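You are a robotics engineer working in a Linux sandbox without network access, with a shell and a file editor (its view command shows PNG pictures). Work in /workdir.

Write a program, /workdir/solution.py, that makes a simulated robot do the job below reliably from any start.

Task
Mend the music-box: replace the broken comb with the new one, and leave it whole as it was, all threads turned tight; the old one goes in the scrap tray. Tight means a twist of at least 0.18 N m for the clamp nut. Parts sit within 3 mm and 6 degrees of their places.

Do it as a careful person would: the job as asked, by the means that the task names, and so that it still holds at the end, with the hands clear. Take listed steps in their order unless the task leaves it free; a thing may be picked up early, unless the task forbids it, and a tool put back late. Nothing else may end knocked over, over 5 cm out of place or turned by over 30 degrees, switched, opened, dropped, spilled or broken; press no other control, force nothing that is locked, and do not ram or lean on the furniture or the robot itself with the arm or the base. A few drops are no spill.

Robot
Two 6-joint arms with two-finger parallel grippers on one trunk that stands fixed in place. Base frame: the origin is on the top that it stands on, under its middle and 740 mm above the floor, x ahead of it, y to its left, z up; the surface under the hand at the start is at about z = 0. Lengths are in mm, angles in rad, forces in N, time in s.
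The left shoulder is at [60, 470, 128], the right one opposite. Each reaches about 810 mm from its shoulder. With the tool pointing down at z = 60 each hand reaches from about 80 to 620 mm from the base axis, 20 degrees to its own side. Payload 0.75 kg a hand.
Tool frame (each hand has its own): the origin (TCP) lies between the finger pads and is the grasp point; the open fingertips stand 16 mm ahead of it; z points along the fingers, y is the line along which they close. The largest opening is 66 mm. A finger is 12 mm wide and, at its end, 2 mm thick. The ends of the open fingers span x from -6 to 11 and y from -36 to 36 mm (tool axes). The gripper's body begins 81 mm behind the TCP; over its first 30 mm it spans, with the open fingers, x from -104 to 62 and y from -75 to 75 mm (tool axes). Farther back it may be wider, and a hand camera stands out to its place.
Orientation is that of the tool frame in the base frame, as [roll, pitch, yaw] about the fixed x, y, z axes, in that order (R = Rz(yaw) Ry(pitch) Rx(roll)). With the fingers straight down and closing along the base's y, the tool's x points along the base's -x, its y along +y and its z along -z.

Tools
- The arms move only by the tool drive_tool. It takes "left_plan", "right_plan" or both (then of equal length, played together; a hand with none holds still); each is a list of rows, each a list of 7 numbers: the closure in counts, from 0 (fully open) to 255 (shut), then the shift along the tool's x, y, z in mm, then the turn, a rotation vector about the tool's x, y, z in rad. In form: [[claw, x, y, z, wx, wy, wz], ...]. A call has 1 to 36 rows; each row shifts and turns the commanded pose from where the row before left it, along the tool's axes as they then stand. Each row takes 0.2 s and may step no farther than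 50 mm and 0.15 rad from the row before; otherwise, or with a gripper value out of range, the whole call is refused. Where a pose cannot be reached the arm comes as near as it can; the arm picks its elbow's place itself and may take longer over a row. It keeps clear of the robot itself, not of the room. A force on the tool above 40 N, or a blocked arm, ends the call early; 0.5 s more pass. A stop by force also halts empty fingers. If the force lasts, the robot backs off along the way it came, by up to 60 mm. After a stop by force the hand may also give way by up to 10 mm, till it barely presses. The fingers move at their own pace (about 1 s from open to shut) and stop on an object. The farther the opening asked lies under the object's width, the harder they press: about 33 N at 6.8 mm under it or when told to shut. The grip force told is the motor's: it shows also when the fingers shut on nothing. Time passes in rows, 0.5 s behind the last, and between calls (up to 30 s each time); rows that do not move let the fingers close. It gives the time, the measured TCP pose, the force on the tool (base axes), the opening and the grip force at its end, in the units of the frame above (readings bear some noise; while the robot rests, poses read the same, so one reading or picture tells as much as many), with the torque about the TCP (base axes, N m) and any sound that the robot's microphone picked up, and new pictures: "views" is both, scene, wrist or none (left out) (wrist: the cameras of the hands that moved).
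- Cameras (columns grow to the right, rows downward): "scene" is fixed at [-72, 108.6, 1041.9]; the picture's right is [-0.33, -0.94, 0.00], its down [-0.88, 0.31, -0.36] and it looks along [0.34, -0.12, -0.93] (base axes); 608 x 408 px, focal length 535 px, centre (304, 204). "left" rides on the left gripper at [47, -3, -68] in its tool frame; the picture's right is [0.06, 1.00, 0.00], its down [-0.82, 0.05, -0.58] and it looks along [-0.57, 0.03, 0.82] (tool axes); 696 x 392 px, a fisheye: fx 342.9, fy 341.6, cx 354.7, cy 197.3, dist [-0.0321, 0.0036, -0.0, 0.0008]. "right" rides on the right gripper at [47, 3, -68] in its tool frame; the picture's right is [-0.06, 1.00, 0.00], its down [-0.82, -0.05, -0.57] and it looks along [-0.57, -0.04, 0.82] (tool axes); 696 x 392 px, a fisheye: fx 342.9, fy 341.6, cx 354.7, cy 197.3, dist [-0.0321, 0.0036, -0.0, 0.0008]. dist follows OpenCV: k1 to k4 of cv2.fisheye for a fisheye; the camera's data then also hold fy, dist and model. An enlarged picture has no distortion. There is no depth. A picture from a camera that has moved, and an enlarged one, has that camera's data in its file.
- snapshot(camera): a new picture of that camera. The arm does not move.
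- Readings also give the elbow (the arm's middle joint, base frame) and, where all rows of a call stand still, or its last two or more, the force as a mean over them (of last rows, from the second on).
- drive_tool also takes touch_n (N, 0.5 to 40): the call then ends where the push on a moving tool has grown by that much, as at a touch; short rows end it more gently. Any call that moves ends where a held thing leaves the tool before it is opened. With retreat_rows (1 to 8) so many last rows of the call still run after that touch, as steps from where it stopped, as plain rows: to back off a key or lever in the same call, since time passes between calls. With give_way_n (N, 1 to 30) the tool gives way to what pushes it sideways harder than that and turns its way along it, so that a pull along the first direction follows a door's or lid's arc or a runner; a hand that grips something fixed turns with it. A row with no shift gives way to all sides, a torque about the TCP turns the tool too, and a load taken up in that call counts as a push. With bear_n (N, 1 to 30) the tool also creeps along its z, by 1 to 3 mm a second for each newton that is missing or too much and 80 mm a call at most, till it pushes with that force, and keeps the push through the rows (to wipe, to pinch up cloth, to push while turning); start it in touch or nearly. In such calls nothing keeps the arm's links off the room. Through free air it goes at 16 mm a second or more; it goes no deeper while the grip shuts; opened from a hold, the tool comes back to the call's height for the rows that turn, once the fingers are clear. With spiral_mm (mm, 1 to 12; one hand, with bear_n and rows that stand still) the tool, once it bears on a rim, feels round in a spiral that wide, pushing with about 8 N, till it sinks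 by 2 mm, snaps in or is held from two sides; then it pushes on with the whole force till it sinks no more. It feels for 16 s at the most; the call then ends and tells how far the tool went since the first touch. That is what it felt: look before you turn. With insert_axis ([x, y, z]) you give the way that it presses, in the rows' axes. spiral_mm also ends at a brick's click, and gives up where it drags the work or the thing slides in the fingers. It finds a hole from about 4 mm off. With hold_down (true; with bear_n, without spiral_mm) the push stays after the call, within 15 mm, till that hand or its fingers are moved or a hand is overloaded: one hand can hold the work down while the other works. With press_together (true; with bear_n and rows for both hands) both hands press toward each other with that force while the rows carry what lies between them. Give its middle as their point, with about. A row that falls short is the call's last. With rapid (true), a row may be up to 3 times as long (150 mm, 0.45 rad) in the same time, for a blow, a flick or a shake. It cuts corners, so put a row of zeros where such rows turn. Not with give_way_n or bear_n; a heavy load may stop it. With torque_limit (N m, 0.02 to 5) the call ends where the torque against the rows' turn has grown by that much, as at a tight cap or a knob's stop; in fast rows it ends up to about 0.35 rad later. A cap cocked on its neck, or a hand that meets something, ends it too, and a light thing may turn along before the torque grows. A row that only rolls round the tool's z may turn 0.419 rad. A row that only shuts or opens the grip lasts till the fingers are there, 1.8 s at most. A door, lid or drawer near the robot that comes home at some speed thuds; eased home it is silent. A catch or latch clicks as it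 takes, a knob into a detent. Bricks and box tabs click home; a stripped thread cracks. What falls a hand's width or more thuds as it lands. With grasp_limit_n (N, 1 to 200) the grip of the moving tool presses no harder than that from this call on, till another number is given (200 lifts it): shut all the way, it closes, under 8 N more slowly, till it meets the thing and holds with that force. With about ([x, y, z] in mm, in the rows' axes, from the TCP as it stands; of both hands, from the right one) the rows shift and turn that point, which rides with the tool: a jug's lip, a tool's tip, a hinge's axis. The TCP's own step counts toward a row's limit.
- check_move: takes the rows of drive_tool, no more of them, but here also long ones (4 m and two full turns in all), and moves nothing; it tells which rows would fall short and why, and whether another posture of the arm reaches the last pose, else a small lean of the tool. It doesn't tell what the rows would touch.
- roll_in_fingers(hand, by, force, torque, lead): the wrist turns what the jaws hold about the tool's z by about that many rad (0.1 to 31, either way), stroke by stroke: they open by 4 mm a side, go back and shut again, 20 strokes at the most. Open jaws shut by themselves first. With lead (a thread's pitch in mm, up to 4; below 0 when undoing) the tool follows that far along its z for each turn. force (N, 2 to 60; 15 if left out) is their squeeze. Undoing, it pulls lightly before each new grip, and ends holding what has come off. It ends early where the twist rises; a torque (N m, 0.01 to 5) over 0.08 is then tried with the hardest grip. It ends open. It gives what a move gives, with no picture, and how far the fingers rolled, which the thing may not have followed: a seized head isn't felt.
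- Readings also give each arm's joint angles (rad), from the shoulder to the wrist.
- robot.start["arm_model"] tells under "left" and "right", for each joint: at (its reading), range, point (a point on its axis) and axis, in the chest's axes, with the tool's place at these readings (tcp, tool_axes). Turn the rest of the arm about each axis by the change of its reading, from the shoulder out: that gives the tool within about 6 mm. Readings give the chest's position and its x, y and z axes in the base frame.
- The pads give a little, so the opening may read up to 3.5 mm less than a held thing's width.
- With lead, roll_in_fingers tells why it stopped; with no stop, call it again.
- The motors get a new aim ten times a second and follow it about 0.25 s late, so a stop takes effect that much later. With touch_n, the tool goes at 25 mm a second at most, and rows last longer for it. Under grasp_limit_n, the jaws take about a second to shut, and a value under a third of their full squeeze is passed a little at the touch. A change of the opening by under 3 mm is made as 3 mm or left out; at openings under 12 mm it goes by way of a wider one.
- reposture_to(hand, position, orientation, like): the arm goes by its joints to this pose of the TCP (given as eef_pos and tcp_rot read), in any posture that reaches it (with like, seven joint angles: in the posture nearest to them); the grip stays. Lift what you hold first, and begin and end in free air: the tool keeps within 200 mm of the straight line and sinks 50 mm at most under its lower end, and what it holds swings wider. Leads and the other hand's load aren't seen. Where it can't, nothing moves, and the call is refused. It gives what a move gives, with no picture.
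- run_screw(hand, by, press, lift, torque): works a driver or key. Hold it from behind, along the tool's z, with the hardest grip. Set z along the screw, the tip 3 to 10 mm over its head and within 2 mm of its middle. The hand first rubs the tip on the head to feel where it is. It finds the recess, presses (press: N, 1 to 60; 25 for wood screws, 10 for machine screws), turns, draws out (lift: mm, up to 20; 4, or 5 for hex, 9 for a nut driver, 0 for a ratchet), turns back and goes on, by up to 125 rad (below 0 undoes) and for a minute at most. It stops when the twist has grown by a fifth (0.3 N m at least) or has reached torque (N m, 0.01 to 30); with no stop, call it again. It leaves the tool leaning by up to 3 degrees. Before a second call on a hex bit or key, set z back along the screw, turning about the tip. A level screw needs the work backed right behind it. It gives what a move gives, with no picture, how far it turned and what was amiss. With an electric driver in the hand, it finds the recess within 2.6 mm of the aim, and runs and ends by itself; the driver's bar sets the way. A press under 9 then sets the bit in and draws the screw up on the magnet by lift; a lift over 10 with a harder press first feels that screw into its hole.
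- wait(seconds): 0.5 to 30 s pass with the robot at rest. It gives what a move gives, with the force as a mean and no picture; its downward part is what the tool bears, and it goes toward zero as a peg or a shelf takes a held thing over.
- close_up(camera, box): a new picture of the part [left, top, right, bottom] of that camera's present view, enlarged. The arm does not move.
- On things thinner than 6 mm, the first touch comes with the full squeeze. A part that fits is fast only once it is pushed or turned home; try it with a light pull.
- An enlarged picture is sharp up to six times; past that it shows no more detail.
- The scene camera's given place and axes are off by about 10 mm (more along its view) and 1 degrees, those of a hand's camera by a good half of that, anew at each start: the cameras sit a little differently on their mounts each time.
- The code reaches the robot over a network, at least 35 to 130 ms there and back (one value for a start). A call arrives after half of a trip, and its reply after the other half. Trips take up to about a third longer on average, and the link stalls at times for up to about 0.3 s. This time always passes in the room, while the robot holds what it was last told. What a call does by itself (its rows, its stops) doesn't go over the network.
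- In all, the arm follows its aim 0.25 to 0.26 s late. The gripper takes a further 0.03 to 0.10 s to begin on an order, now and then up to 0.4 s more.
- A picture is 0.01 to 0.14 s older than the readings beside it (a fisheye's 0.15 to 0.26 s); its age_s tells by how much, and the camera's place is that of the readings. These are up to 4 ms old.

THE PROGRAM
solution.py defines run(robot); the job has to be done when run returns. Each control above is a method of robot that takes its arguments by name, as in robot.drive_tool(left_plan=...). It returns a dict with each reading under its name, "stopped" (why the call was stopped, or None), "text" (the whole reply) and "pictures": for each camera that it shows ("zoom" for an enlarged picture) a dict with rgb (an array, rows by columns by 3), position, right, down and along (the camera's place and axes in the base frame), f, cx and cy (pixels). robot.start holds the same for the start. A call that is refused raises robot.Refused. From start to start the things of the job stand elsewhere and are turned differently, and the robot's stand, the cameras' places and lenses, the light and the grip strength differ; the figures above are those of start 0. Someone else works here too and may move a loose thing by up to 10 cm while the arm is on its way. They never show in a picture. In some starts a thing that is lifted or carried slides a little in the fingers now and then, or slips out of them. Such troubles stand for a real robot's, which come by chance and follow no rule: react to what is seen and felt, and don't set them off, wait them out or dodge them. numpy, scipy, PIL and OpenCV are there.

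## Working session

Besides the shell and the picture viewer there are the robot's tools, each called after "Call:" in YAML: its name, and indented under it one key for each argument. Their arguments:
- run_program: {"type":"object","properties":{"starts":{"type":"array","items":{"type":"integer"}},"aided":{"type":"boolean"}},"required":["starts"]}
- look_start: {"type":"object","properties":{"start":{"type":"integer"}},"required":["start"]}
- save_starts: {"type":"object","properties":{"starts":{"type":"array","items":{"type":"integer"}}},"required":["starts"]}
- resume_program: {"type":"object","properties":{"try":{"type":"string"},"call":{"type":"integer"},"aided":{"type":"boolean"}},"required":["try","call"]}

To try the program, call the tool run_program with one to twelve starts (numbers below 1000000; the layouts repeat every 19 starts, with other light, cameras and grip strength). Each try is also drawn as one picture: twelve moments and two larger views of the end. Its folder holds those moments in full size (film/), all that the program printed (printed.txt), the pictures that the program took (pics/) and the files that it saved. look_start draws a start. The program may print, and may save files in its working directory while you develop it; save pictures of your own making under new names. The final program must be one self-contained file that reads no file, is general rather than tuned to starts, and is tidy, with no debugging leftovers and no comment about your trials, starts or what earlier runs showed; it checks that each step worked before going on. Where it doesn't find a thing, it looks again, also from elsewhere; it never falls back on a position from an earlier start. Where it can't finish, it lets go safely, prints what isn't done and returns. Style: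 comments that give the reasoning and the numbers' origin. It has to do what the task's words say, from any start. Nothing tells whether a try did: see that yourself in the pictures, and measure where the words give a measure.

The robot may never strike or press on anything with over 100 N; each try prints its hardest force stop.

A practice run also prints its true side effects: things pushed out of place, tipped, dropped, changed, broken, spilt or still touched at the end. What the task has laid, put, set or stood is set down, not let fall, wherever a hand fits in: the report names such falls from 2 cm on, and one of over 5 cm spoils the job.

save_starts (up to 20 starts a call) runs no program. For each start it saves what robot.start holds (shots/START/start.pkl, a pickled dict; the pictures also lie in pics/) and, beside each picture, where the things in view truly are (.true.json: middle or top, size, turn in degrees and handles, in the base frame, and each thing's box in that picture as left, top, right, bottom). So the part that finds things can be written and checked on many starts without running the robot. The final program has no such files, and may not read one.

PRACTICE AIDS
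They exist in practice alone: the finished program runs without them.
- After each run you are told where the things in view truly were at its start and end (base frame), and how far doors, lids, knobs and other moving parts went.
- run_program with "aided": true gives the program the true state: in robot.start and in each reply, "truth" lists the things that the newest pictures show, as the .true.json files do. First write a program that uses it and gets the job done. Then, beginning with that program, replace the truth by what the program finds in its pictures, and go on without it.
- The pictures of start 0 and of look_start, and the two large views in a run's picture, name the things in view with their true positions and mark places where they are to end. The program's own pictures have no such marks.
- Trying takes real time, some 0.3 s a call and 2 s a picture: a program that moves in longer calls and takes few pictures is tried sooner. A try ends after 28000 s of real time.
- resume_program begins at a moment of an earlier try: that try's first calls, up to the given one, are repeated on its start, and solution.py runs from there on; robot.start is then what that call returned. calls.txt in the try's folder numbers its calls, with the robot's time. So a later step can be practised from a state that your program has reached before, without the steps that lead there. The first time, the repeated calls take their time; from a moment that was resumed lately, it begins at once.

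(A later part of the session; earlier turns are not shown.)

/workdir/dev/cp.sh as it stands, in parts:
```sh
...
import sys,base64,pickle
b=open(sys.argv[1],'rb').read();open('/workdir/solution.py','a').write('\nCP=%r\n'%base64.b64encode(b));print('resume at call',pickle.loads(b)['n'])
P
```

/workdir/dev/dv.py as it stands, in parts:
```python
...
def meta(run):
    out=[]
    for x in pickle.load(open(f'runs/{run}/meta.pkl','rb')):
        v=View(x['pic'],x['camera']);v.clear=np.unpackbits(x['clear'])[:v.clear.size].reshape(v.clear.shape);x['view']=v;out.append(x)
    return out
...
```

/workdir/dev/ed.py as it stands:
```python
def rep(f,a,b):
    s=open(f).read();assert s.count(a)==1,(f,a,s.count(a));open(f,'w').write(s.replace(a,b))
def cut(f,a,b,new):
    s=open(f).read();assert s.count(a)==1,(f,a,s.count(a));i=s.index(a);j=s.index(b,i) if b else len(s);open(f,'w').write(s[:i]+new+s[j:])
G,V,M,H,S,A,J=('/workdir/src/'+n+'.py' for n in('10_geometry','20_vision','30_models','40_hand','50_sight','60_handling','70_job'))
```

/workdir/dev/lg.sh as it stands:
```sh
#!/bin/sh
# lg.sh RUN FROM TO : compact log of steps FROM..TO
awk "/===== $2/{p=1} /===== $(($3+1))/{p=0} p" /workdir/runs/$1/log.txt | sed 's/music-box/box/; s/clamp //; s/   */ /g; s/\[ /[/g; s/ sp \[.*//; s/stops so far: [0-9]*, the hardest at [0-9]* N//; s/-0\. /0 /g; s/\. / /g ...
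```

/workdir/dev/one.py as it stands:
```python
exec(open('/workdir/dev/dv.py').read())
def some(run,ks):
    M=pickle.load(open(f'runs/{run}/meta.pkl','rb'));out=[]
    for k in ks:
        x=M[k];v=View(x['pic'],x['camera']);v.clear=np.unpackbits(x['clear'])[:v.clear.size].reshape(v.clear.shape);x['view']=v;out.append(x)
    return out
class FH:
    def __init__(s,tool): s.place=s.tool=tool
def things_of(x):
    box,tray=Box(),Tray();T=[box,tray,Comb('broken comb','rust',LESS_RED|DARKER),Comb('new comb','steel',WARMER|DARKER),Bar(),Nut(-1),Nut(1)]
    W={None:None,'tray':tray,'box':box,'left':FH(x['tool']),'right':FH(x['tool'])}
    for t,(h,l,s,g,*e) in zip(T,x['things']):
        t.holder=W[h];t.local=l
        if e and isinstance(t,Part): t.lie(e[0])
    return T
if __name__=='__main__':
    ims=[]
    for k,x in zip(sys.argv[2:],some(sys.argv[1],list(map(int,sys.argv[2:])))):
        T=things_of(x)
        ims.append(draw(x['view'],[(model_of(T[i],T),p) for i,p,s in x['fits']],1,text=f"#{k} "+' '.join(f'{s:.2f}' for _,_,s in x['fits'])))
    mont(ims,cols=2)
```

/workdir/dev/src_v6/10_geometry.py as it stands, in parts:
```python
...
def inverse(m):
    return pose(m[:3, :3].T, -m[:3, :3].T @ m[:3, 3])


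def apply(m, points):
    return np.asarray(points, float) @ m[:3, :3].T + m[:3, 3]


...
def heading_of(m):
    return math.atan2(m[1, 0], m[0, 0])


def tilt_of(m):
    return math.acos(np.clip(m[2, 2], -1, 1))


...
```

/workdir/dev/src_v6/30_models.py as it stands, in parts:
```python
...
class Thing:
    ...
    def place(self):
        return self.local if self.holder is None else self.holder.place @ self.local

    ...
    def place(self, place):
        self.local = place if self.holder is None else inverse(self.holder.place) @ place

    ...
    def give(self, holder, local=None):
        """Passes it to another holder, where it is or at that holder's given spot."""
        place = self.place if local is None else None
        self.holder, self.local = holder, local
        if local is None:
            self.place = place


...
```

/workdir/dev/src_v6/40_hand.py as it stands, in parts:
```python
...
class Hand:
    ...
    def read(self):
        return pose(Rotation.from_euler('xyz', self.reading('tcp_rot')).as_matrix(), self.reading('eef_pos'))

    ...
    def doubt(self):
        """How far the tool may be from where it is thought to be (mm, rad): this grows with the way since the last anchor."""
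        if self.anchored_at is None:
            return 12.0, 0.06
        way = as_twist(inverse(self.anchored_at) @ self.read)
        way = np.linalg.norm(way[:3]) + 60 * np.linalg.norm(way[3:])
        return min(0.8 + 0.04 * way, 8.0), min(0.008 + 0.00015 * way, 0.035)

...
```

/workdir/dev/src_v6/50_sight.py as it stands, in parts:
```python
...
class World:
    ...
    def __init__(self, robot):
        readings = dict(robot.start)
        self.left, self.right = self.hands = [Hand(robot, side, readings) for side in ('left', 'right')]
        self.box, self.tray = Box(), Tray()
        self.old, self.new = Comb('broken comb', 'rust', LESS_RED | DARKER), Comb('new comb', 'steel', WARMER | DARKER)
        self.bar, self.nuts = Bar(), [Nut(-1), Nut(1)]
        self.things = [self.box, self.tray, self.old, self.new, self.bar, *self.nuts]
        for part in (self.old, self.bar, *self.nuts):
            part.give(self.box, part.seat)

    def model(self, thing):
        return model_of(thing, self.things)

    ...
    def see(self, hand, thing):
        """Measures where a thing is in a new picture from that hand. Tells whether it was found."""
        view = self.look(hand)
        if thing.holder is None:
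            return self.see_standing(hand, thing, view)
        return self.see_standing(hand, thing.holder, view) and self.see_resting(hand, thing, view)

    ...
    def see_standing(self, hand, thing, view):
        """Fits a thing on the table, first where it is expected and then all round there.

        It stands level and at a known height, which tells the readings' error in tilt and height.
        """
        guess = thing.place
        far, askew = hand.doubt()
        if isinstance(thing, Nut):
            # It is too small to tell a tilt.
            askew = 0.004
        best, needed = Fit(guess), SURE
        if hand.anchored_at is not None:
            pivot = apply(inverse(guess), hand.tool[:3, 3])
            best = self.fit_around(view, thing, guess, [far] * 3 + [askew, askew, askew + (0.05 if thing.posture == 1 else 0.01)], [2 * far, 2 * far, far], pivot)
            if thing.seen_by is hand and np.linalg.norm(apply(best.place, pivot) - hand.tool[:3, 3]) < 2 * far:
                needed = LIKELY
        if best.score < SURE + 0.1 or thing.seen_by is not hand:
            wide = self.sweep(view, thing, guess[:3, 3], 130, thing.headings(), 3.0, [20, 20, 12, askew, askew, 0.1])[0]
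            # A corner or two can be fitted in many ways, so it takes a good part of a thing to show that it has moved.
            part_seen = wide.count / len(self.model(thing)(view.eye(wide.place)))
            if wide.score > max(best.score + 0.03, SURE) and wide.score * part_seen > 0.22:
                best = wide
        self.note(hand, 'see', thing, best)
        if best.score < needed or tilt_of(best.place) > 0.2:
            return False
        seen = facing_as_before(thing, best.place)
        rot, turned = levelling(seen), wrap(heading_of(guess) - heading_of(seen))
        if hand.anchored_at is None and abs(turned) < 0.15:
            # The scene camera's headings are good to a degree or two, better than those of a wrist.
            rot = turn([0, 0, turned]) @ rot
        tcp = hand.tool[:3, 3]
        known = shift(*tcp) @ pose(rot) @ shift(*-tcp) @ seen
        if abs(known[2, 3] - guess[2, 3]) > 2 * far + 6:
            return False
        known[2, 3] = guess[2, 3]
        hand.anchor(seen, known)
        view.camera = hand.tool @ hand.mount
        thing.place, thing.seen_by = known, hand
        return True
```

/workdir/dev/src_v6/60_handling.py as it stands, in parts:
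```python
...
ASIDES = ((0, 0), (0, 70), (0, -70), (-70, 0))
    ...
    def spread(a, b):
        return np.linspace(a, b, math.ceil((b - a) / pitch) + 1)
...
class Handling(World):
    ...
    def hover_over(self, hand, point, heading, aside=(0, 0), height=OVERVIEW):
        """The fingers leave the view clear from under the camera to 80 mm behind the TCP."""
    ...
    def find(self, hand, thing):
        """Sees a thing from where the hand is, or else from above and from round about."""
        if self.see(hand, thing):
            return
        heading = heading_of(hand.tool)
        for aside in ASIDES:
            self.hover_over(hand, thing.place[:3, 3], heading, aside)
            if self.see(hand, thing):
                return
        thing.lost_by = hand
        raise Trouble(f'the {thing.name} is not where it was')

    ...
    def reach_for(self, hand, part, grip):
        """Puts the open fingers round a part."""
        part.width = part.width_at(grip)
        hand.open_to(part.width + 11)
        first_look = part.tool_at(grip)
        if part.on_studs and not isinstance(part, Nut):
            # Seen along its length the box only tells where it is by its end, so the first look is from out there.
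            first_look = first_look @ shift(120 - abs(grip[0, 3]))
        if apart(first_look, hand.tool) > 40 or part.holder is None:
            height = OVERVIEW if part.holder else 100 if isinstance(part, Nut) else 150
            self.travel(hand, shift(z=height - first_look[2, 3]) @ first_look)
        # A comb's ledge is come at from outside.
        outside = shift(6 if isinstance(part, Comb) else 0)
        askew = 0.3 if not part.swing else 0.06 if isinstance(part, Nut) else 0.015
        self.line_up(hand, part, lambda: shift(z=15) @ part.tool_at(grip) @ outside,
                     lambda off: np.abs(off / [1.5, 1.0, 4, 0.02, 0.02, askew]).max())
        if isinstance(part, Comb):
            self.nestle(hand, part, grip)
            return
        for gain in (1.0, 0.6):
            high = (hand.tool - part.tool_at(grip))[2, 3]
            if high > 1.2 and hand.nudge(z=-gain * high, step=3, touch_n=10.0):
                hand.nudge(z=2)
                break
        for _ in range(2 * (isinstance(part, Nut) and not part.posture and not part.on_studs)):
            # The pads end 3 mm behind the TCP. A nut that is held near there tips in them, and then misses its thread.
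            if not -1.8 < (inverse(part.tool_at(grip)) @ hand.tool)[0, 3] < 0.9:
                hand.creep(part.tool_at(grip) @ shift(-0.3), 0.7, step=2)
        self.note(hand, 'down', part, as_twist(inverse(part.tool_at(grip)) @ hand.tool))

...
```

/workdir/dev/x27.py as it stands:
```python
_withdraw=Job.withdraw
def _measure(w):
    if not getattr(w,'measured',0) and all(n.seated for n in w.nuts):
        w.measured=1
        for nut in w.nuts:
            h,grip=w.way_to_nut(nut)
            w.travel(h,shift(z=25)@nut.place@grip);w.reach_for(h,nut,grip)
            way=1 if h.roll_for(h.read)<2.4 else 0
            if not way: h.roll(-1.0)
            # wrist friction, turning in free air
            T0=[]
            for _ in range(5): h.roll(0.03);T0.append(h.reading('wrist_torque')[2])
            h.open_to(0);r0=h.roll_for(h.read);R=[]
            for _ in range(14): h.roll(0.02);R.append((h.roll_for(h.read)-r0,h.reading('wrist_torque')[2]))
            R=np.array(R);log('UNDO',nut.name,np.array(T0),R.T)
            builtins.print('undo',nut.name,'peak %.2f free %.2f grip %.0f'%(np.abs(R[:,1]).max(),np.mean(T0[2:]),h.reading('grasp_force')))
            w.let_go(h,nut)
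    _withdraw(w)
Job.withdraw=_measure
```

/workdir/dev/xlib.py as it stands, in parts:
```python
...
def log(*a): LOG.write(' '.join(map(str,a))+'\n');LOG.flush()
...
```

View /tmp/m0.png

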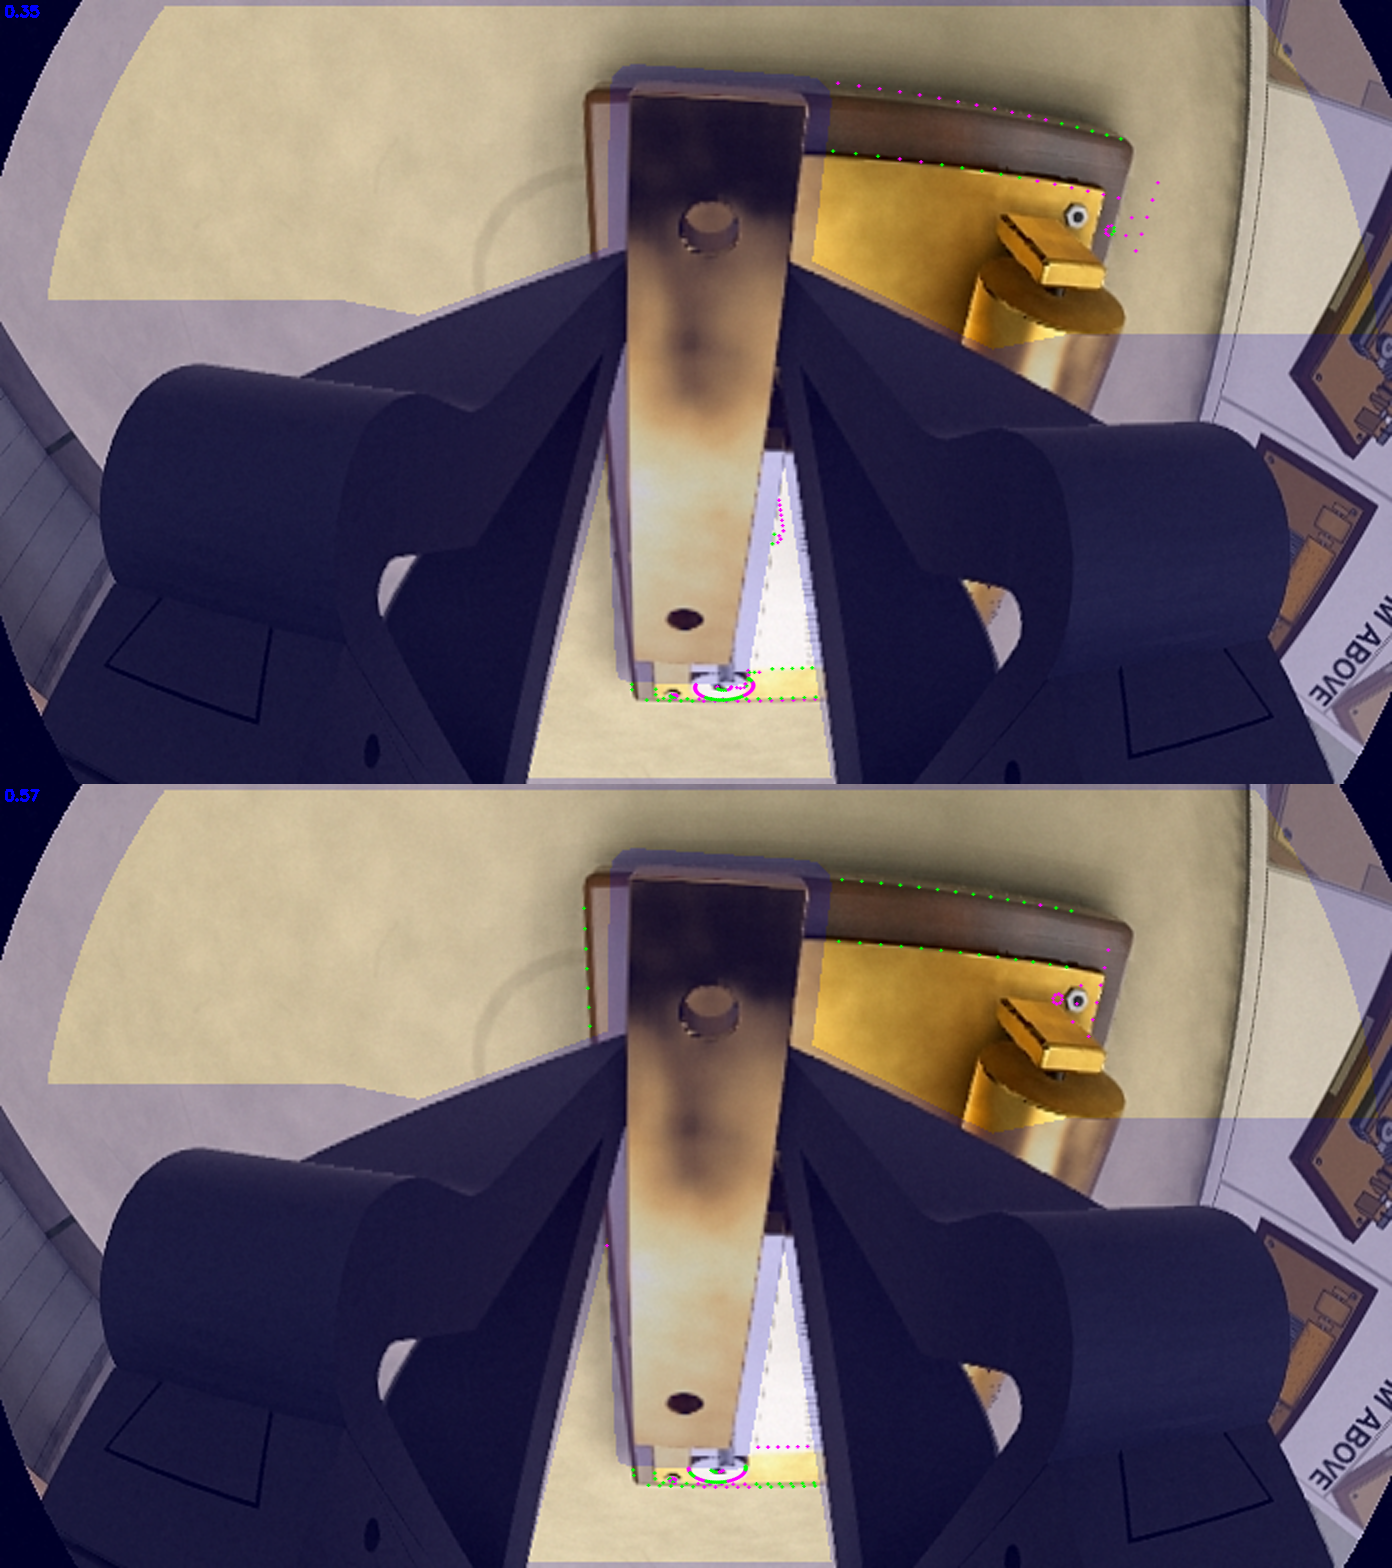

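```bash
cd /workdir && cat > /tmp/t2.py <<'P'
__name__='x'
exec(open('/workdir/dev/one.py').read())
A=[]
for f in sorted(glob.glob('runs/058_*/meta.pkl')):
    M=pickle.load(open(f,'rb'));own={};seq=[]
    for x in M:
        if 'things' in x and any(i==0 for i,_,_ in x['fits']):
            st=x['things'][0]
            p,s=[(p,s) for i,p,s in x['fits'] if i==0][0]
            seq.append((x['side'],st[2],st[1],p,s,x['tool'],any(t[0]==x['side'] for t in x['things'])))
    del M
    out=[]
    for k,(side,by,before,p,s,tool,load) in enumerate(seq):
        if by in('left','right'): own[by]=before
        if by!=side and side in own and by and s>.4:
            piv=apply(inverse(p),tool[:3,3])
            e=lambda g:np.linalg.norm(apply(g,piv)-tool[:3,3])
            A.append((e(before),e(own[side]),load));out.append(f"{side[0]}{'*' if load else ''} {e(before):.0f}/{e(own[side]):.0f}")
    print(f.split('/')[1],*out,sep=' | ')
A=np.array(A);print(np.percentile(A[:,:2],[50,90,100],axis=0))
P
python /tmp/t2.py
python - <<'P'
import re,glob,numpy as np
num=lambda s:np.array([float(x) for x in re.findall(r'-?\d+\.?\d*',s)])
R=[]
for f in glob.glob('/workdir/runs/05[58]_*/log.txt'):
    for l in open(f):
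        if ' see ' in l and 'music-box' in l and 'sp [' in l and 'inf' not in l:
            s=float(l.split('music-box')[1].split()[0]);sp=num(l.split('sp [')[1])
            if s>.4: R.append((*sp,s,f.split('/')[-2],l.strip()[:130]))
X=np.array([r[:3] for r in R]);print(len(X),np.percentile(X,[50,90,99,99.7,100],axis=0))
for r in sorted(R,key=lambda r:-max(r[0]*1.5,r[2]))[:12]: print(r[4],re.sub(' +',' ',r[5]),r[:3])
P
```

```text
058_start100 | r* 8/6
058_start101 | r* 8/2
058_start102 | r* 9/5
058_start103 | r* 6/2 | l* 7/4
058_start104 | r* 7/9
058_start105 | r* 20/1 | l* 24/30
058_start106 | r* 8/4
058_start107 | r* 13/1 | l* 11/7
058_start108 | r* 10/0 | l* 7/5
058_start109 | r* 11/6
[[ 8.75  4.35]
 [18.04  8.27]
 [23.67 30.49]]
1980 [[0.17    0.15    0.18   ]
 [0.37    0.571   0.67   ]
 [0.9021  1.0042  1.4121 ]
 [1.79229 1.68063 3.34504]
 [4.76    2.79    4.19   ]]
058_start105 #177 t=1096 see r music-box 0.86 n=75 d [ 2.9 -2.4 6.3 -0.2 0.8 0.1] tcp [ 60.1 111.5 202. ] sp [4.76 1.5 3.95] (np.float64(4.76), np.float64(1.5), np.float64(3.95))
058_start105 #131 t=854 see r music-box 0.85 n=69 d [ 0.9 -2.7 7.6 -0. 0.3 -0.1] tcp [ 55.2 112.1 203.4] sp [4.64 1.62 3.79] (np.float64(4.64), np.float64(1.62), np.float64(3.79))
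058_start105 #154 t=974 see r music-box 0.86 n=73 d [ 2.7 -3.2 13.3 0.1 -0.1 -0. ] tcp [ 56.8 111.1 207.3] sp [4.41 1.51 3.42] (np.float64(4.41), np.float64(1.51), np.float64(3.42))
058_start105 #157 t=994 see l music-box 0.74 n=38 d [ -5.4 -10.4 -0.8 -0.6 0.4 -0.1] tcp [-147.8 45.5 184.9] sp [3.74 2.79 3.64] (np.float64(3.74), np.float64(2.79), np.float64(3.64))
058_start105 #134 t=873 see l music-box 0.76 n=39 d [-2.1 -6.6 -0.3 -1. 0.4 -0.2] tcp [-146.1 42.8 186.7] sp [3.17 2.63 3.34] (np.float64(3.17), np.float64(2.63), np.float64(3.34))
058_start105 #94 t=676 see l music-box 0.68 n=65 d [ 13.5 -10.5 -16.3 -0.5 1.3 -3.7] tcp [-11.9 -8.4 186.2] sp [2.57 0.98 4.19] (np.float64(2.57), np.float64(0.98), np.float64(4.19))
058_start107 #79 t=609 see l music-box 0.53 n=50 d [ 5.1 -0.7 0.3 0.2 -1.1 -1.1] tcp [-27.8 -12.1 196.7] sp [1.74 2.17 3.66] (np.float64(1.74), np.float64(2.17), np.float64(3.66))
058_start105 #95 t=680 see l music-box 0.42 n=27 d [ 4.6 -0.3 1.8 -0.3 -1. 0.4] tcp [-21.5 -35.9 115.9] sp [0.64 0.92 2.02] (np.float64(0.64), np.float64(0.92), np.float64(2.02))
055_start50 #106 t=684 see l music-box 0.65 n=43 d [-4.6 -2.2 -2.7 0.7 -0.1 -0.3] tcp [-30.9 -37.9 119.3] sp [0.46 1.27 2.01] (np.float64(0.46), np.float64(1.27), np.float64(2.01))
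058_start105 #104 t=725 see l music-box 0.67 n=244 d [-1.6 6.6 2.6 0.4 0.7 -0.5] tcp [ 3.4 -38.4 211.5] sp [0.78 0.91 1.87] (np.float64(0.78), np.float64(0.91), np.float64(1.87))
058_start105 #122 t=807 see r music-box 0.85 n=221 d [ 1.6 0. -4.7 -0.1 0.1 0. ] tcp [-24.3 -25. 188.4] sp [0.47 0.53 1.85] (np.float64(0.47), np.float64(0.53), np.float64(1.85))
055_start72 #140 t=1116 see r music-box 0.74 n=246 d [-5.3 4.1 -1. 2.3 0.6 -1.2] tcp [ -53.8 -101.3 216.6] sp [1.19 1.85 1.41] (np.float64(1.19), np.float64(1.85), np.float64(1.41))
```

```bash
cd /workdir && python - <<'P'
exec(open('dev/ed.py').read())
rep(A,'''        heading = heading_of(hand.tool)
        for aside in ASIDES:
            self.hover_over(hand, thing.place[:3, 3], heading, aside)
            if self.see(hand, thing):
''','''        heading = heading_of(hand.tool)
        # Seen along its length, the box only tells where it is by its end.
        along = 100 * math.cos(heading - heading_of(thing.place)) * (thing is self.box)
        for aside in ASIDES:
            self.hover_over(hand, apply(thing.place, [along, 0, 0]), heading, aside)
            if self.see(hand, thing):
''')
rep(A,'''            # Seen along its length the box only tells where it is by its end, so the first look is from out there.
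''','''            # The first look is from over the box's end.
''')
rep(S,'''        guess = thing.place
        far, askew = hand.doubt()
''','''        if thing is self.box and thing.seen_by not in (None, hand):
            # The two arms' readings disagree by up to 25 mm, which is more than the box ever slides.
            thing.place = self.box_for.get(hand, thing.place)
        guess = thing.place
        far, askew = hand.doubt()
''')
rep(S,'''        if best.score < needed or tilt_of(best.place) > 0.2:
            return False
''','''        # Its long edges alone fit anywhere along the box.
        if best.score < needed or tilt_of(best.place) > 0.2 or thing is self.box and best.spread[:3].max() > 2.5:
            return False
''')
rep(S,'''        thing.place, thing.seen_by = known, hand
        return True''','''        thing.place, thing.seen_by = known, hand
        if thing is self.box:
            self.box_for[hand] = known
        return True''')
rep(S,'''        for part in (self.old, self.bar, *self.nuts):
            part.give(self.box, part.seat)
''','''        for part in (self.old, self.bar, *self.nuts):
            part.give(self.box, part.seat)
        # Where each hand last saw the box.
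        self.box_for = {}
''')
P
sh dev/lg.sh 058_start105 7 7 | grep -vE "drive_tool" | head -75
```

```text
===== 7 tighten the right nut
 #217 t=1324 see r box 0.82 n=503 d [12 13.9 -0.2 0.3 -0.1 2.6] tcp [107.3 -20 200.2]
 #217 t=1324 part r right nut 0.83 n=114 [52.5 0 -33.8 0 0 0 ]
 #218 t=1328 see r box 0.74 n=260 d [1.1 0.5 0 0.1 0.1 0 ] tcp [94.6 -36.4 92.1]
 #218 t=1328 part r right nut 0.89 n=116 [52.8 -0.3 -33.8 0 0 0 ]
 #219 t=1332 see r box 0.65 n=187 d [0.4 0.4 0 0 0.1 0.2] tcp [95.8 -36.4 60.2]
 #219 t=1332 part r right nut 0.89 n=116 [52.8 -0.3 -33.8 0 0 0 ]
 down right nut [0.05 0.09 -0.56 -0.29 0.13 0.1 ] F [1.2 2.8 4.7] T [-0.24 0.09 0.03] z 47.3
 #220 t=1338 held r right nut 0.89 n=115 [0.3 0.1 0 0.1 0.4 0 ] gap 24.2
 #221 t=1341 held r right nut 0.88 n=114 [0.2 0.1 0.2 0.2 0.4 0 ] gap 24.2
 #222 t=1345 held r right nut 0.91 n=118 [0.2 0.1 0.2 0 0.3 0 ] gap 24.2
 #222 t=1345 see r box 0.80 n=357 d [-0.6 -1.3 -0.2 0 0 -0.1] tcp [55.1 -25 117.8]
 holes right nut [12.63 11.29 37.6 ] F [-4.8 -11.2 -2.1] T [0.17 -0.19 0 ] z 117.8
 #223 t=1349 held r right nut 0.81 n=103 [0.2 0.1 0.3 0.1 0.4 0 ] gap 24.2
 #223 t=1349 see r box 0.85 n=352 d [0.7 -0.4 -0.2 0.1 0 0.1] tcp [38.8 -36.5 97.8]
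 holes right nut [-3.36 -0.26 17.55] F [0.8 2.2 3 ] T [-0.25 0.01 0.06] z 97.8
 #224 t=1353 held r right nut 0.83 n=106 [0.2 0 0.2 -0.2 0.3 0 ] gap 24.2
 #224 t=1353 see r box 0.81 n=317 d [0 -0.1 -0.1 -0.1 0 0 ] tcp [43.6 -35.6 91.4]
 holes right nut [1.85 0.53 11.07] F [2.5 3.7 3.3] T [-0.19 0.07 0.03] z 91.4
 #225 t=1358 held r right nut 0.78 n=98 [0.3 0 0.2 -0.2 0.3 0 ] gap 24.2
 #225 t=1358 see r box 0.81 n=321 d [0.1 0.1 0.2 0 0 0 ] tcp [42.3 -35.4 92.2]
 holes right nut [0.36 0.88 11.9 ] F [0.3 0 1.3] T [0.05 -0.14 0.02] z 92.2
 #226 t=1362 held r right nut 0.82 n=104 [0.2 0.1 0.2 0 0.6 0 ] gap 24.2
 #226 t=1362 see r box 0.82 n=326 d [0.4 0.1 -0.3 0 -0.1 0 ] tcp [40.9 -35.3 94.5]
 holes right nut [-1.09 0.9 14.26] F [0 -0.6 2.4] T [-0.08 0.06 0.03] z 94.5
 #227 t=1366 held r right nut 0.80 n=101 [0.2 0.1 0.2 0.1 0.6 0 ] gap 24.2
 #227 t=1366 see r box 0.81 n=318 d [-0.6 -0.1 0.5 0.1 0 0 ] tcp [43 -36.5 91 ]
 holes right nut [1.05 -0.25 10.74] F [2.4 4.9 2.7] T [-0.16 0.21 -0.04] z 91.0
 #228 t=1370 held r right nut 0.78 n=98 [0.2 0 0.2 -0.2 0.2 0 ] gap 24.2
 #228 t=1370 see r box 0.82 n=329 d [0.4 0.2 -0.1 -0.1 -0.1 0 ] tcp [41.9 -36.6 93.8]
 holes right nut [0.03 -0.53 13.41] F [0.7 2.1 2.1] T [-0.02 0.02 0.02] z 93.8
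 #229 t=1374 held r right nut 0.76 n=95 [0.2 0 0.2 -0.2 0.5 0 ] gap 24.2
 #229 t=1374 see r box 0.80 n=306 d [-0.3 0 -0.2 0 0.1 0 ] tcp [42 -36.6 88.2]
 touch right nut [0.16 -0.46 7.91] F [1.4 4.1 1.1] T [-0.23 0.07 0.05] z 88.2
 #230 t=1376 held r right nut 0.81 n=103 [0.2 0 0.1 -0.3 0.6 0 ] gap 24.2
 #230 t=1376 see r box 0.82 n=313 d [0.1 0 0.1 -0.1 0 0.1] tcp [44.5 -36.9 90.4]
 holes right nut [3.06 -1.86 10.03] F [-1.8 -4.5 -5.4] T [0.23 -0.11 0.04] z 90.4
 #231 t=1381 held r right nut 0.82 n=105 [0.1 0.1 0.3 0.1 0.3 0 ] gap 24.2
 #231 t=1381 see r box 0.81 n=335 d [-0.3 -0.1 -0.1 0.1 0 0 ] tcp [39.1 -35.6 98.3]
 holes right nut [-3.2 -0.71 18.13] F [4.3 9.2 1.2] T [-0.21 -0.02 0.05] z 98.3
 #232 t=1385 held r right nut 0.86 n=111 [0.1 0.1 0.3 0 0.7 0 ] gap 24.2
 #232 t=1385 see r box 0.84 n=336 d [0.1 0.3 -0.1 0 0 -0.1] tcp [40.9 -34.4 97.8]
 holes right nut [-1.19 0.76 17.54] F [-0.8 0 3 ] T [-0.07 -0.09 0.06] z 97.8
 #233 t=1389 held r right nut 0.82 n=104 [0.2 0 0.2 -0.1 0.2 0 ] gap 24.2
 #233 t=1389 see r box 0.83 n=330 d [0.2 -0.3 0.2 -0.1 0 0 ] tcp [42.5 -34.4 92.9]
 holes right nut [0.57 0.4 12.65] F [1.7 3.2 3.4] T [-0.22 0 0.03] z 92.9
 #234 t=1393 held r right nut 0.80 n=101 [0.2 0 0.2 -0.1 0.3 0 ] gap 24.2
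 #234 t=1393 see r box 0.80 n=309 d [0.1 0.1 -0.1 0 0 0 ] tcp [44.1 -34.7 88.3]
 touch right nut [2.29 1.39 7.96] F [1.6 1.5 0.3] T [-0.17 0.05 0.03] z 88.3
 #235 t=1395 held r right nut 0.84 n=107 [0.2 0.1 0.3 0 0.3 0 ] gap 24.2
 #235 t=1395 see r box 0.81 n=299 d [-0.2 0 0.1 0 0 0.1] tcp [45.9 -34.8 90.9]
 holes right nut [4.29 2.34 10.75] F [-2 -5.5 -4.6] T [0.23 -0.13 0.01] z 90.9
 #236 t=1399 held r right nut 0.81 n=103 [0.2 0.1 0.2 -0.1 0.3 0 ] gap 24.2
 #236 t=1399 see r box 0.83 n=337 d [0.2 0.2 -0.2 0 0.1 -0.1] tcp [39.5 -37.2 97.9]
 holes right nut [-2.54 0.15 17.6 ] F [3.7 8.6 2.2] T [-0.25 0.01 0.07] z 97.9
 #237 t=1404 held r right nut 0.81 n=102 [0.2 0 0.2 -0.3 0.6 0 ] gap 24.2
 #237 t=1404 see r box 0.83 n=324 d [0 0 0.3 0 0 0 ] tcp [42.3 -37.9 92.5]
 holes right nut [0.37 -0.41 12.21] F [4.3 8.2 0.6] T [-0.22 0.08 0.03] z 92.5
 #238 t=1409 held r right nut 0.76 n=95 [0.2 0 0.2 -0.3 0.4 0 ] gap 24.2
 #238 t=1409 see r box 0.80 n=307 d [-0.1 -0.1 -0.2 0.1 -0.1 0 ] tcp [42.4 -37.9 88.4]
 touch right nut [0.36 -1.66 8.11] F [-2.2 -5.7 -1.4] T [0.2 -0.11 0.02] z 88.4
 #239 t=1411 held r right nut 0.80 n=101 [0.2 0 0.3 -0.1 0.2 0 ] gap 24.2
 #239 t=1411 see r box 0.81 n=313 d [0.1 0 0 -0.1 0.1 0.1] tcp [44.6 -38 91.7]
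 holes right nut [2.88 -1.88 11.45] F [-2.6 -5.9 -4.1] T [0.22 -0.12 0 ] z 91.7
 #240 t=1415 held r right nut 0.84 n=107 [0.1 0.1 0.3 0.1 0.5 0 ] gap 24.2
 #240 t=1415 see r box 0.84 n=342 d [-0.3 -0.2 -0.1 0 0 0 ] tcp [38.4 -35.8 98.5]
 holes right nut [-3.81 0.47 18.29] F [1.2 4.5 1.7] T [-0.15 -0.07 0.04] z 98.5
 #241 t=1420 held r right nut 0.85 n=109 [0.2 0 0.3 -0.1 0.1 0 ] gap 24.2
 #241 t=1420 see r box 0.82 n=325 d [0 0.3 0.1 0 -0.1 0 ] tcp [42.4 -35.8 95 ]
 holes right nut [0.53 0.3 14.8 ] F [-1.4 -1.8 -0.8] T [0.17 -0.17 0.04] z 95.0
 #242 t=1424 held r right nut 0.88 n=114 [-2.5 0 1.3 -0.2 2.7 0 ] gap 23.7
 #242 t=1424 see r box 0.79 n=301 d [0.9 0 -0.1 0 0.2 0.1] tcp [42.4 -35.7 87.5]
 touch right nut [0.42 -1.48 8.2 ] F [-1 -2.3 -3.2] T [0.3 -0.08 0.01] z 87.5
 #243 t=1426 held r right nut 0.89 n=115 [-2.5 0 1.2 -0.6 2.9 0 ] gap 23.7
 #243 t=1426 see r box 0.81 n=298 d [-0.3 -0.2 0.2 0 0 0 ] tcp [45.8 -35.9 89.6]
```

```bash
cd /workdir && sh dev/lg.sh 058_start105 7 8 | grep -E "touch|Trouble|pull|=====|down|stroke" | cut -c1-100 | head -50; cat dev/touch.py; python dev/touch.py 058 2>&1 | tail -30
```

```text
===== 7 tighten the right nut
 down right nut [0.05 0.09 -0.56 -0.29 0.13 0.1 ] F [1.2 2.8 4.7] T [-0.24 0.09 0.03] z 47.3
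 touch right nut [0.16 -0.46 7.91] F [1.4 4.1 1.1] T [-0.23 0.07 0.05] z 88.2
 touch right nut [2.29 1.39 7.96] F [1.6 1.5 0.3] T [-0.17 0.05 0.03] z 88.3
 touch right nut [0.36 -1.66 8.11] F [-2.2 -5.7 -1.4] T [0.2 -0.11 0.02] z 88.4
 touch right nut [0.42 -1.48 8.2 ] F [-1 -2.3 -3.2] T [0.3 -0.08 0.01] z 87.5
 touch right nut [2.61 0.24 9.74] F [0.5 0 0.2] T [0.07 -0.04 0 ] z 88.6
 touch right nut [0.9 -0.61 10.04] F [-1.8 -4.4 -1.2] T [-0.13 0.01 0.05] z 88.8
!!!! Trouble: the right nut does not catch on its thread.
 set down right nut [3.15] F [1.7 2.6 -0.9] T [0.07 -0.04 0.03] z 21.9
 down right nut [-0.69 -0.66 -0.46 -0.16 0.06 -0.02] F [0.4 1.1 3.9] T [-0.21 0.09 0 ] z 21.0
 touch right nut [0.75 0.28 5.94] F [-2.8 -5.3 -3.8] T [0.29 -0.15 -0.02] z 85.9
 pull box [0.] F [-1.4 -1.8 -0.6] T [0.21 0.04 -0.02] z 85.9
 pull box [0.] F [-0.6 -0.8 -6.5] T [0.37 -0.06 -0.01] z 85.9
 pull box [0.] F [-2.2 -5.8 -12.5] T [0.47 -0.03 -0.04] z 85.9
 pull box [-0.4] F [-3.4 -7 -15.5] T [0.46 -0.09 -0.01] z 85.5
 stroke right nut [-4.58 5.05 23.4 ] F [2.4 8.3 6.6] T [-0.28 0.04 0.01] z 85.2
 stroke right nut [-4.57 4.32 23.9 ] F [1.6 3 4.5] T [-0.12 0.04 0.01] z 84.0
 stroke right nut [-4.59 3.59 24.2 ] F [-2.9 -3.7 0.1] T [0.07 -0.03 -0.01] z 83.2
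 stroke right nut [-4.59 2.86 23.7 ] F [1.8 6.8 5.3] T [-0.02 0.11 -0.02] z 82.1
 stroke right nut [-4.59 2.13 23.7 ] F [-1.1 -0.4 0.7] T [-0.14 0.25 0 ] z 81.1
 stroke right nut [-4.58 1.4 24.2 ] F [2.1 5 8.3] T [-0.23 0.19 0.01] z 80.0
 stroke right nut [-4.59 0.67 23.9 ] F [-1.3 -1.4 0 ] T [0.4 -0.23 0.02] z 78.2
 stroke right nut [-4.59 -0.06 23.4 ] F [-1.2 -2.4 -0.3] T [0.4 -0.25 0.06] z 77.7
 stroke right nut [-1.05 -0.22 24.2 ] F [2.4 6.7 2.5] T [-0.27 0.06 -0.18] z 78.6
 down right nut [0.31 0.99 -1.2 -0.16 0.06 -0.1 ] F [1.3 2 5.3] T [-0.27 0.02 0.01] z 81.7
 stroke right nut [-0.23 -0.04 23.7 ] F [2.2 6.3 2.8] T [-0.28 0.06 -0.18] z 79.9
===== 8 tighten the left nut
 down left nut [-1.05 -0.08 -0.63 -0.33 0.2 0.29] F [-0.1 -1.5 4.8] T [0.31 0.12 -0.03] z 47.3
 touch left nut [0.13 0.18 5.74] F [-0.7 -0.3 -0.8] T [-0.04 -0.1 0.01] z 87.5
 pull box [0.] F [-0.1 -1.2 -3.3] T [-0.27 -0.37 0 ] z 87.3
 pull box [0.] F [-0.9 2.5 -7.3] T [-0.52 -0.47 -0.02] z 87.3
 pull box [0.] F [-2.7 6 -13.4] T [-0.55 -0.44 -0.04] z 87.3
 stroke left nut [-4.59 5.03 24.2 ] F [1.4 -3.6 1.4] T [0.51 0.09 0.06] z 86.1
 stroke left nut [-4.59 4.3 23.7 ] F [2.1 -6.6 2.1] T [0.46 0.09 0.08] z 85.5
 stroke left nut [-4.59 3.57 23.7 ] F [-0.1 0.2 2.5] T [0.36 0.09 0.03] z 84.5
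 stroke left nut [-4.58 2.84 24.2 ] F [2.6 -6.7 3.5] T [0.47 0.06 0.07] z 83.0
 stroke left nut [-4.59 2.11 24.2 ] F [-2.1 4.8 -0.7] T [0.18 0.12 0.01] z 82.0
 stroke left nut [-4.59 1.38 23.4 ] F [-2.2 4.7 0.5] T [0.27 0.22 0.05] z 80.6
 stroke left nut [-4.59 0.65 23.7 ] F [4.4 -8.7 4.4] T [0.47 -0.07 0.04] z 79.5
 stroke left nut [-4.57 -0.08 24.2 ] F [1.5 -3.2 -0.7] T [-0.04 -0.15 0.19] z 78.7
 stroke left nut [-0.11 -0.1 23.7 ] F [2.2 -4 0.8] T [0.25 0.23 -0.33] z 78.8
 down left nut [-0.98 -1.08 -0.24 0.42 -0.33 0.35] F [0.2 -2.5 5.2] T [0.31 0.23 0.02] z 80.7
 stroke left nut [-0.31 -0.05 23.7 ] F [2.5 -4.7 1.5] T [0.25 0.21 -0.21] z 79.3
exec(open('dev/dv.py').read())
import re
for run in sys.argv[1:]:
    try: M=pickle.load(open(f'{run}/meta.pkl','rb'))
    except Exception: continue
    L=open(f'{run}/log.txt').read().split('\n');idx=None;held=''
    for i,l in enumerate(L):
        m=re.match(r'\s+#(\d+) ',l)
        if m: idx=int(m.group(1))
        if ' held ' in l: held=re.search(r'\[(.*?)\]',l).group(1).split()[:3]
        if l.strip().startswith('touch '):
            v=np.array(re.search(r'\[(.*?)\]',l).group(1).split(),float)
            nxt=next((k for k in L[i+1:] if k.strip().startswith(('regrip','holes','!!!!'))),'')
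            pressed=L[i+1].strip().startswith(('pull','['))
            T=M[idx]['truth'];b=[t for t in T if t['name']=='musical box'];end=1 if 'right' in l else -1
            s=''
            if b:
                B=flat(*b[0]['centre'][:2],math.radians(b[0]['yaw']))
                c=[(apply(inverse(B@NUT_SEATS[end]),t['centre'])-[0,0,7],t['tilt']) for t in T if t['name']=='clamp nut']
                c.sort(key=lambda c:np.linalg.norm(c[0]))
                if c: s=f'true {c[0][0].round(1)} tilt {c[0][1]}'
            print(run[5:],M[idx]['side'][0],end,'seen',v.round(1),s,'held',*held,'CAUGHT' if 'regrip' in nxt else 'pressed-miss' if pressed else 'on-top')
```

```bash
cd /workdir && cat src/10_geometry.py && sh dev/build.sh && cat > dev/lint.py <<'P'
import ast,re,collections
s=open('/workdir/solution.py').read();t=ast.parse(s)
words=collections.Counter(re.findall(r'[A-Za-z_]\w*',re.sub(r'#.*|""".*?"""','',s)))
for n in ast.walk(t):
    if isinstance(n,(ast.FunctionDef,ast.ClassDef)) and words[n.name]<2 and n.name not in('run',): print('unused def',n.name)
    if isinstance(n,ast.FunctionDef):
        used={m.id for m in ast.walk(n) if isinstance(m,ast.Name) and isinstance(m.ctx,ast.Load)}
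        st={m.id for m in ast.walk(n) if isinstance(m,ast.Name) and isinstance(m.ctx,ast.Store)}
        for a in n.args.args:
            if a.arg not in used and a.arg!='self': print('unused arg',n.name,a.arg)
        for a in st-used-{'_'}: print('unused var',n.name,a)
for n in t.body:
    if isinstance(n,ast.Assign):
        for m in ast.walk(n):
            if isinstance(m,ast.Name) and isinstance(m.ctx,ast.Store) and words[m.id]<2: print('unused const',m.id)
    if isinstance(n,(ast.Import,ast.ImportFrom)):
        for a in n.names:
            if words[a.asname or a.name]<2: print('unused import',a.name)
at=collections.Counter((n.attr,type(n.ctx).__name__) for n in ast.walk(t) if isinstance(n,ast.Attribute))
for (a,c) in at:
    if c=='Store' and not at[a,'Load']: print('attr never read',a)
L=s.split('\n');print(len(L),'lines; over 130:',[(i+1,len(l)) for i,l in enumerate(L) if len(l)>130])
P
python dev/lint.py
```

```text
import copy
import functools
import itertools
import math

import cv2
import numpy as np
from scipy.spatial.transform import Rotation


# ---------------------------------------------------------------- geometry
# Poses are 4 x 4 matrices, lengths mm, angles rad.

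def pose(rot=None, pos=(0, 0, 0)):
    m = np.eye(4)
    if rot is not None:
        m[:3, :3] = rot
    m[:3, 3] = pos
    return m


def shift(x=0.0, y=0.0, z=0.0):
    return pose(pos=(x, y, z))


def turn(vector):
    return cv2.Rodrigues(np.asarray(vector, float))[0]


def turn_vector(rot):
    return Rotation.from_matrix(rot[:3, :3]).as_rotvec()


def twist(v):
    """The pose that shifts by v[:3] and turns by the rotation vector v[3:]."""
    return pose(turn(v[3:]), v[:3])


def as_twist(m):
    return np.r_[m[:3, 3], turn_vector(m)]


def flat(x, y, heading, z=0.0):
    return twist([x, y, z, 0, 0, heading])


def inverse(m):
    return pose(m[:3, :3].T, -m[:3, :3].T @ m[:3, 3])


def apply(m, points):
    return np.asarray(points, float) @ m[:3, :3].T + m[:3, 3]


def apart(a, b):
    """The level distance between two poses."""
    return np.linalg.norm(a[:2, 3] - b[:2, 3])


def heading_of(m):
    return math.atan2(m[1, 0], m[0, 0])


def tilt_of(m):
    return math.acos(np.clip(m[2, 2], -1, 1))


def wrap(angle):
    return (angle + math.pi) % (2 * math.pi) - math.pi


def unit(v):
    v = np.asarray(v, float)
    return v / (np.linalg.norm(v, axis=-1, keepdims=True) + 1e-12)


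def levelling(m):
    """The smallest turn that sets a pose's z upright."""
    axis = np.cross(m[:3, 2], [0, 0, 1])
    return turn(unit(axis) * tilt_of(m))


def downward(pos, heading):
    """A tool pose with the fingers straight down and the tool's x (the camera's side) at that heading."""
    c, s = math.cos(heading), math.sin(heading)
    return pose([[c, s, 0], [s, -c, 0], [0, 0, -1]], pos)
unused def __len__
unused def __add__
unused def __getitem__
unused def sights
unused arg has_its_colour view
unused arg has_its_colour place
unused arg width_at grip
unused arg edges eye
unused arg see_resting hand
unused var screw_on turned
unused const YELLOWER
attr never read right
2061 lines; over 130: [(136, 136), (306, 132), (347, 134), (421, 131), (432, 143), (545, 138), (547, 137), (618, 152), (706, 131), (714, 139), (762, 132), (877, 132), (905, 132), (1040, 131), (1068, 137), (1119, 133), (1210, 162), (1263, 138), (1285, 140), (1377, 136), (1460, 131), (1519, 131), (1522, 139), (1578, 133), (1634, 134), (1646, 136), (1709, 133), (1738, 134), (2035, 131)]
```

```bash
cd /workdir && awk 'length>130{print FILENAME":"FNR": "$0}' src/*.py | grep -v 'self.note('; grep -n "self\.left\|self\.right" src/*.py; grep -n "stroke(" src/*.py dev/x27.py | cut -c1-140
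```

```text
src/20_vision.py:50:     return sum((line([x, y, z0] + radius * out, [x, y, z1] + radius * out, out, kind, pitch, weight) for out in (side, -side)), Edges())
src/20_vision.py:220:         slope = np.linalg.norm(self.sample(self.rgb, grid + 0.75 * normals) - self.sample(self.rgb, grid - 0.75 * normals), axis=-1)
src/20_vision.py:261:                 slopes = [((view.seen(place @ there @ twist(n) @ back, edges.points) - at) * normal).sum(1) / n.sum() for n in nudges]
src/20_vision.py:335:         for (i, j), z, way, kind, weight in zip(cells, np.round(edges.points[:, 2] / rung) * rung, ways, edges.kind, edges.weight):
src/20_vision.py:346:         if len(best) < most and all(np.linalg.norm(as_twist(inverse(other) @ place) / np.repeat([4 * step, 0.2], 3)) > 1 for _, other in best):
src/30_models.py:111:         edges = outline(WOOD, eye, LIGHTER, 6, rounding=3.7) + outline(PLATE, eye, LESS_YELLOW, 6) + outline(BED, eye, WARMER, weight=0.6)
src/30_models.py:113:             edges += ring(end * SCREW_X, -SCREW_Y, SCREW_TOP, 1.6, LIGHTER, 8) + ring(end * SCREW_X, SCREW_Y, SCREW_TOP, 1.6, LIGHTER, 8)
src/30_models.py:184:         return Edges() if self.on_studs else sum((ring(end * STUD_X, y, z, HOLE_RADIUS, ANY if self.held else LIGHTER, 14) for end in (-1, 1)), Edges())
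src/30_models.py:272:         self.blocks = self.bulk = [(-11, 11, -9, 5, 0, 2 * self.middles[1]) if posture == 1 else (-11, 11, -11, 11, 0, NUT_HEIGHT)]
src/30_models.py:280:             return [self.grip_at(end * math.pi / 2) for end in (-1, 1)] + [shift(y=-2) @ self.grip_at(heading) for heading in (0, math.pi)]
src/30_models.py:328:     family = [(other, np.eye(4) if other is thing else other.local if other.holder is thing else inverse(thing.place) @ other.place)
src/40_hand.py:100:         """How near a pose is to the arm's limits (1 is at them, less a share of the usual room to spare), each with the way off it.
src/40_hand.py:128:         """Under 1 if the arm can work at a pose and somewhat over it; the less, the easier. With no spare it can just get there."""
src/40_hand.py:263:         best = max((fit(sightings, np.eye(4), [3, 3, 7] + [0.006] * 3, start=start) for _, start in starts), key=lambda f: f.score)
src/50_sight.py:26:     """A nut that lies flat looks the same all round, and the bar from both ends. They keep the heading that is nearest to their last."""
src/50_sight.py:77:         """The round feet of the trunk and the arms could pass for a nut, and so could the pictures on the leaflet beyond x = 470."""
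src/50_sight.py:170:             best = self.fit_around(view, thing, guess, [far] * 3 + [askew, askew, askew + (0.05 if thing.posture == 1 else 0.01)], [2 * far, 2 * far, far], pivot)
src/60_handling.py:26:     return np.array([[x, side * (width / 2 + 5.5 + y), z] for k in (0, 0.15, 0.3, 0.46, 0.6, 1) for _, back, z in [tip + k * (root - tip)]
src/60_handling.py:48:         return functools.reduce(np.maximum, (top * (beside < margin) for top, beside in self.obstacles(points, but)), np.zeros(len(points)))
src/60_handling.py:140:             across = min((guess @ downward([0, 0, 0], end * math.pi / 2) for end in (-1, 1)), key=lambda tool: abs(hand.roll_for(tool)))
src/60_handling.py:224:         """Brings the hand to the pose aim(), looking at the thing after each move, till miss() is under 1 or the rounds are up."""
src/60_handling.py:285:             if attempt and off[0] < 0.7 and abs(off[1]) < 2.2 and (-1.3 if off[0] > -0.4 else -0.7) < off[2] < 1.1 or attempt == 7:
src/60_handling.py:288:             stopped = hand.creep(comb.place @ grip @ shift(-0.5 if off[0] < 0 else -1.2, off[1] / 2, 0.2), 0.7 if attempt else 1.0, step=2)
src/60_handling.py:344:         # An arm that was pushing sideways strays once it is free, and a finger would drag the part up. Each stage makes up for that.
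src/60_handling.py:403:         """The nearest place on the bare table that suits and to which one of these hands and grips can take a part, with that way."""
src/60_handling.py:415:                 if min(hand.distance(tcp) for hand in self.hands for tcp in tcps) < 200 or self.floor_under(points, part, margin).any():
src/60_handling.py:478:         return min((-1, 1), key=lambda side: self.floor_under(apply(part.place, underside(part) + [0, 18 * side, 0]), part, 5).sum())
src/60_handling.py:507:         """Slides a long part out from beside what it lies tight against, by the shortest way: the shut fingertips push at one end."""
src/70_job.py:245:         """Each step starts from what is known of the things, so after a mishap it can be tried anew. Tells whether it got done."""
src/50_sight.py:38:        self.left, self.right = self.hands = [Hand(robot, side, readings) for side in ('left', 'right')]
src/50_sight.py:84:        view = self.without_others(View(self.left.call('snapshot', camera='scene')['pictures']['scene']), thing)
src/70_job.py:47:    def stroke(self, hand, nut, roll, **options):
src/70_job.py:75:                self.stroke(hand, nut, STROKE)
src/70_job.py:79:            self.stroke(hand, nut, STROKE, torque_limit=TIGHT)
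src/70_job.py:207:            if self.stroke(hand, nut, -STROKE, step=0.15 if nut.raised < 1.6 else 0.35, torque_limit=TIGHT)[1]:
src/70_job.py:227:            turned, stopped = self.stroke(hand, nut, hand.roll_for(hand.read) - 0.7, step=0.06, torque_limit=TIGHT)
```

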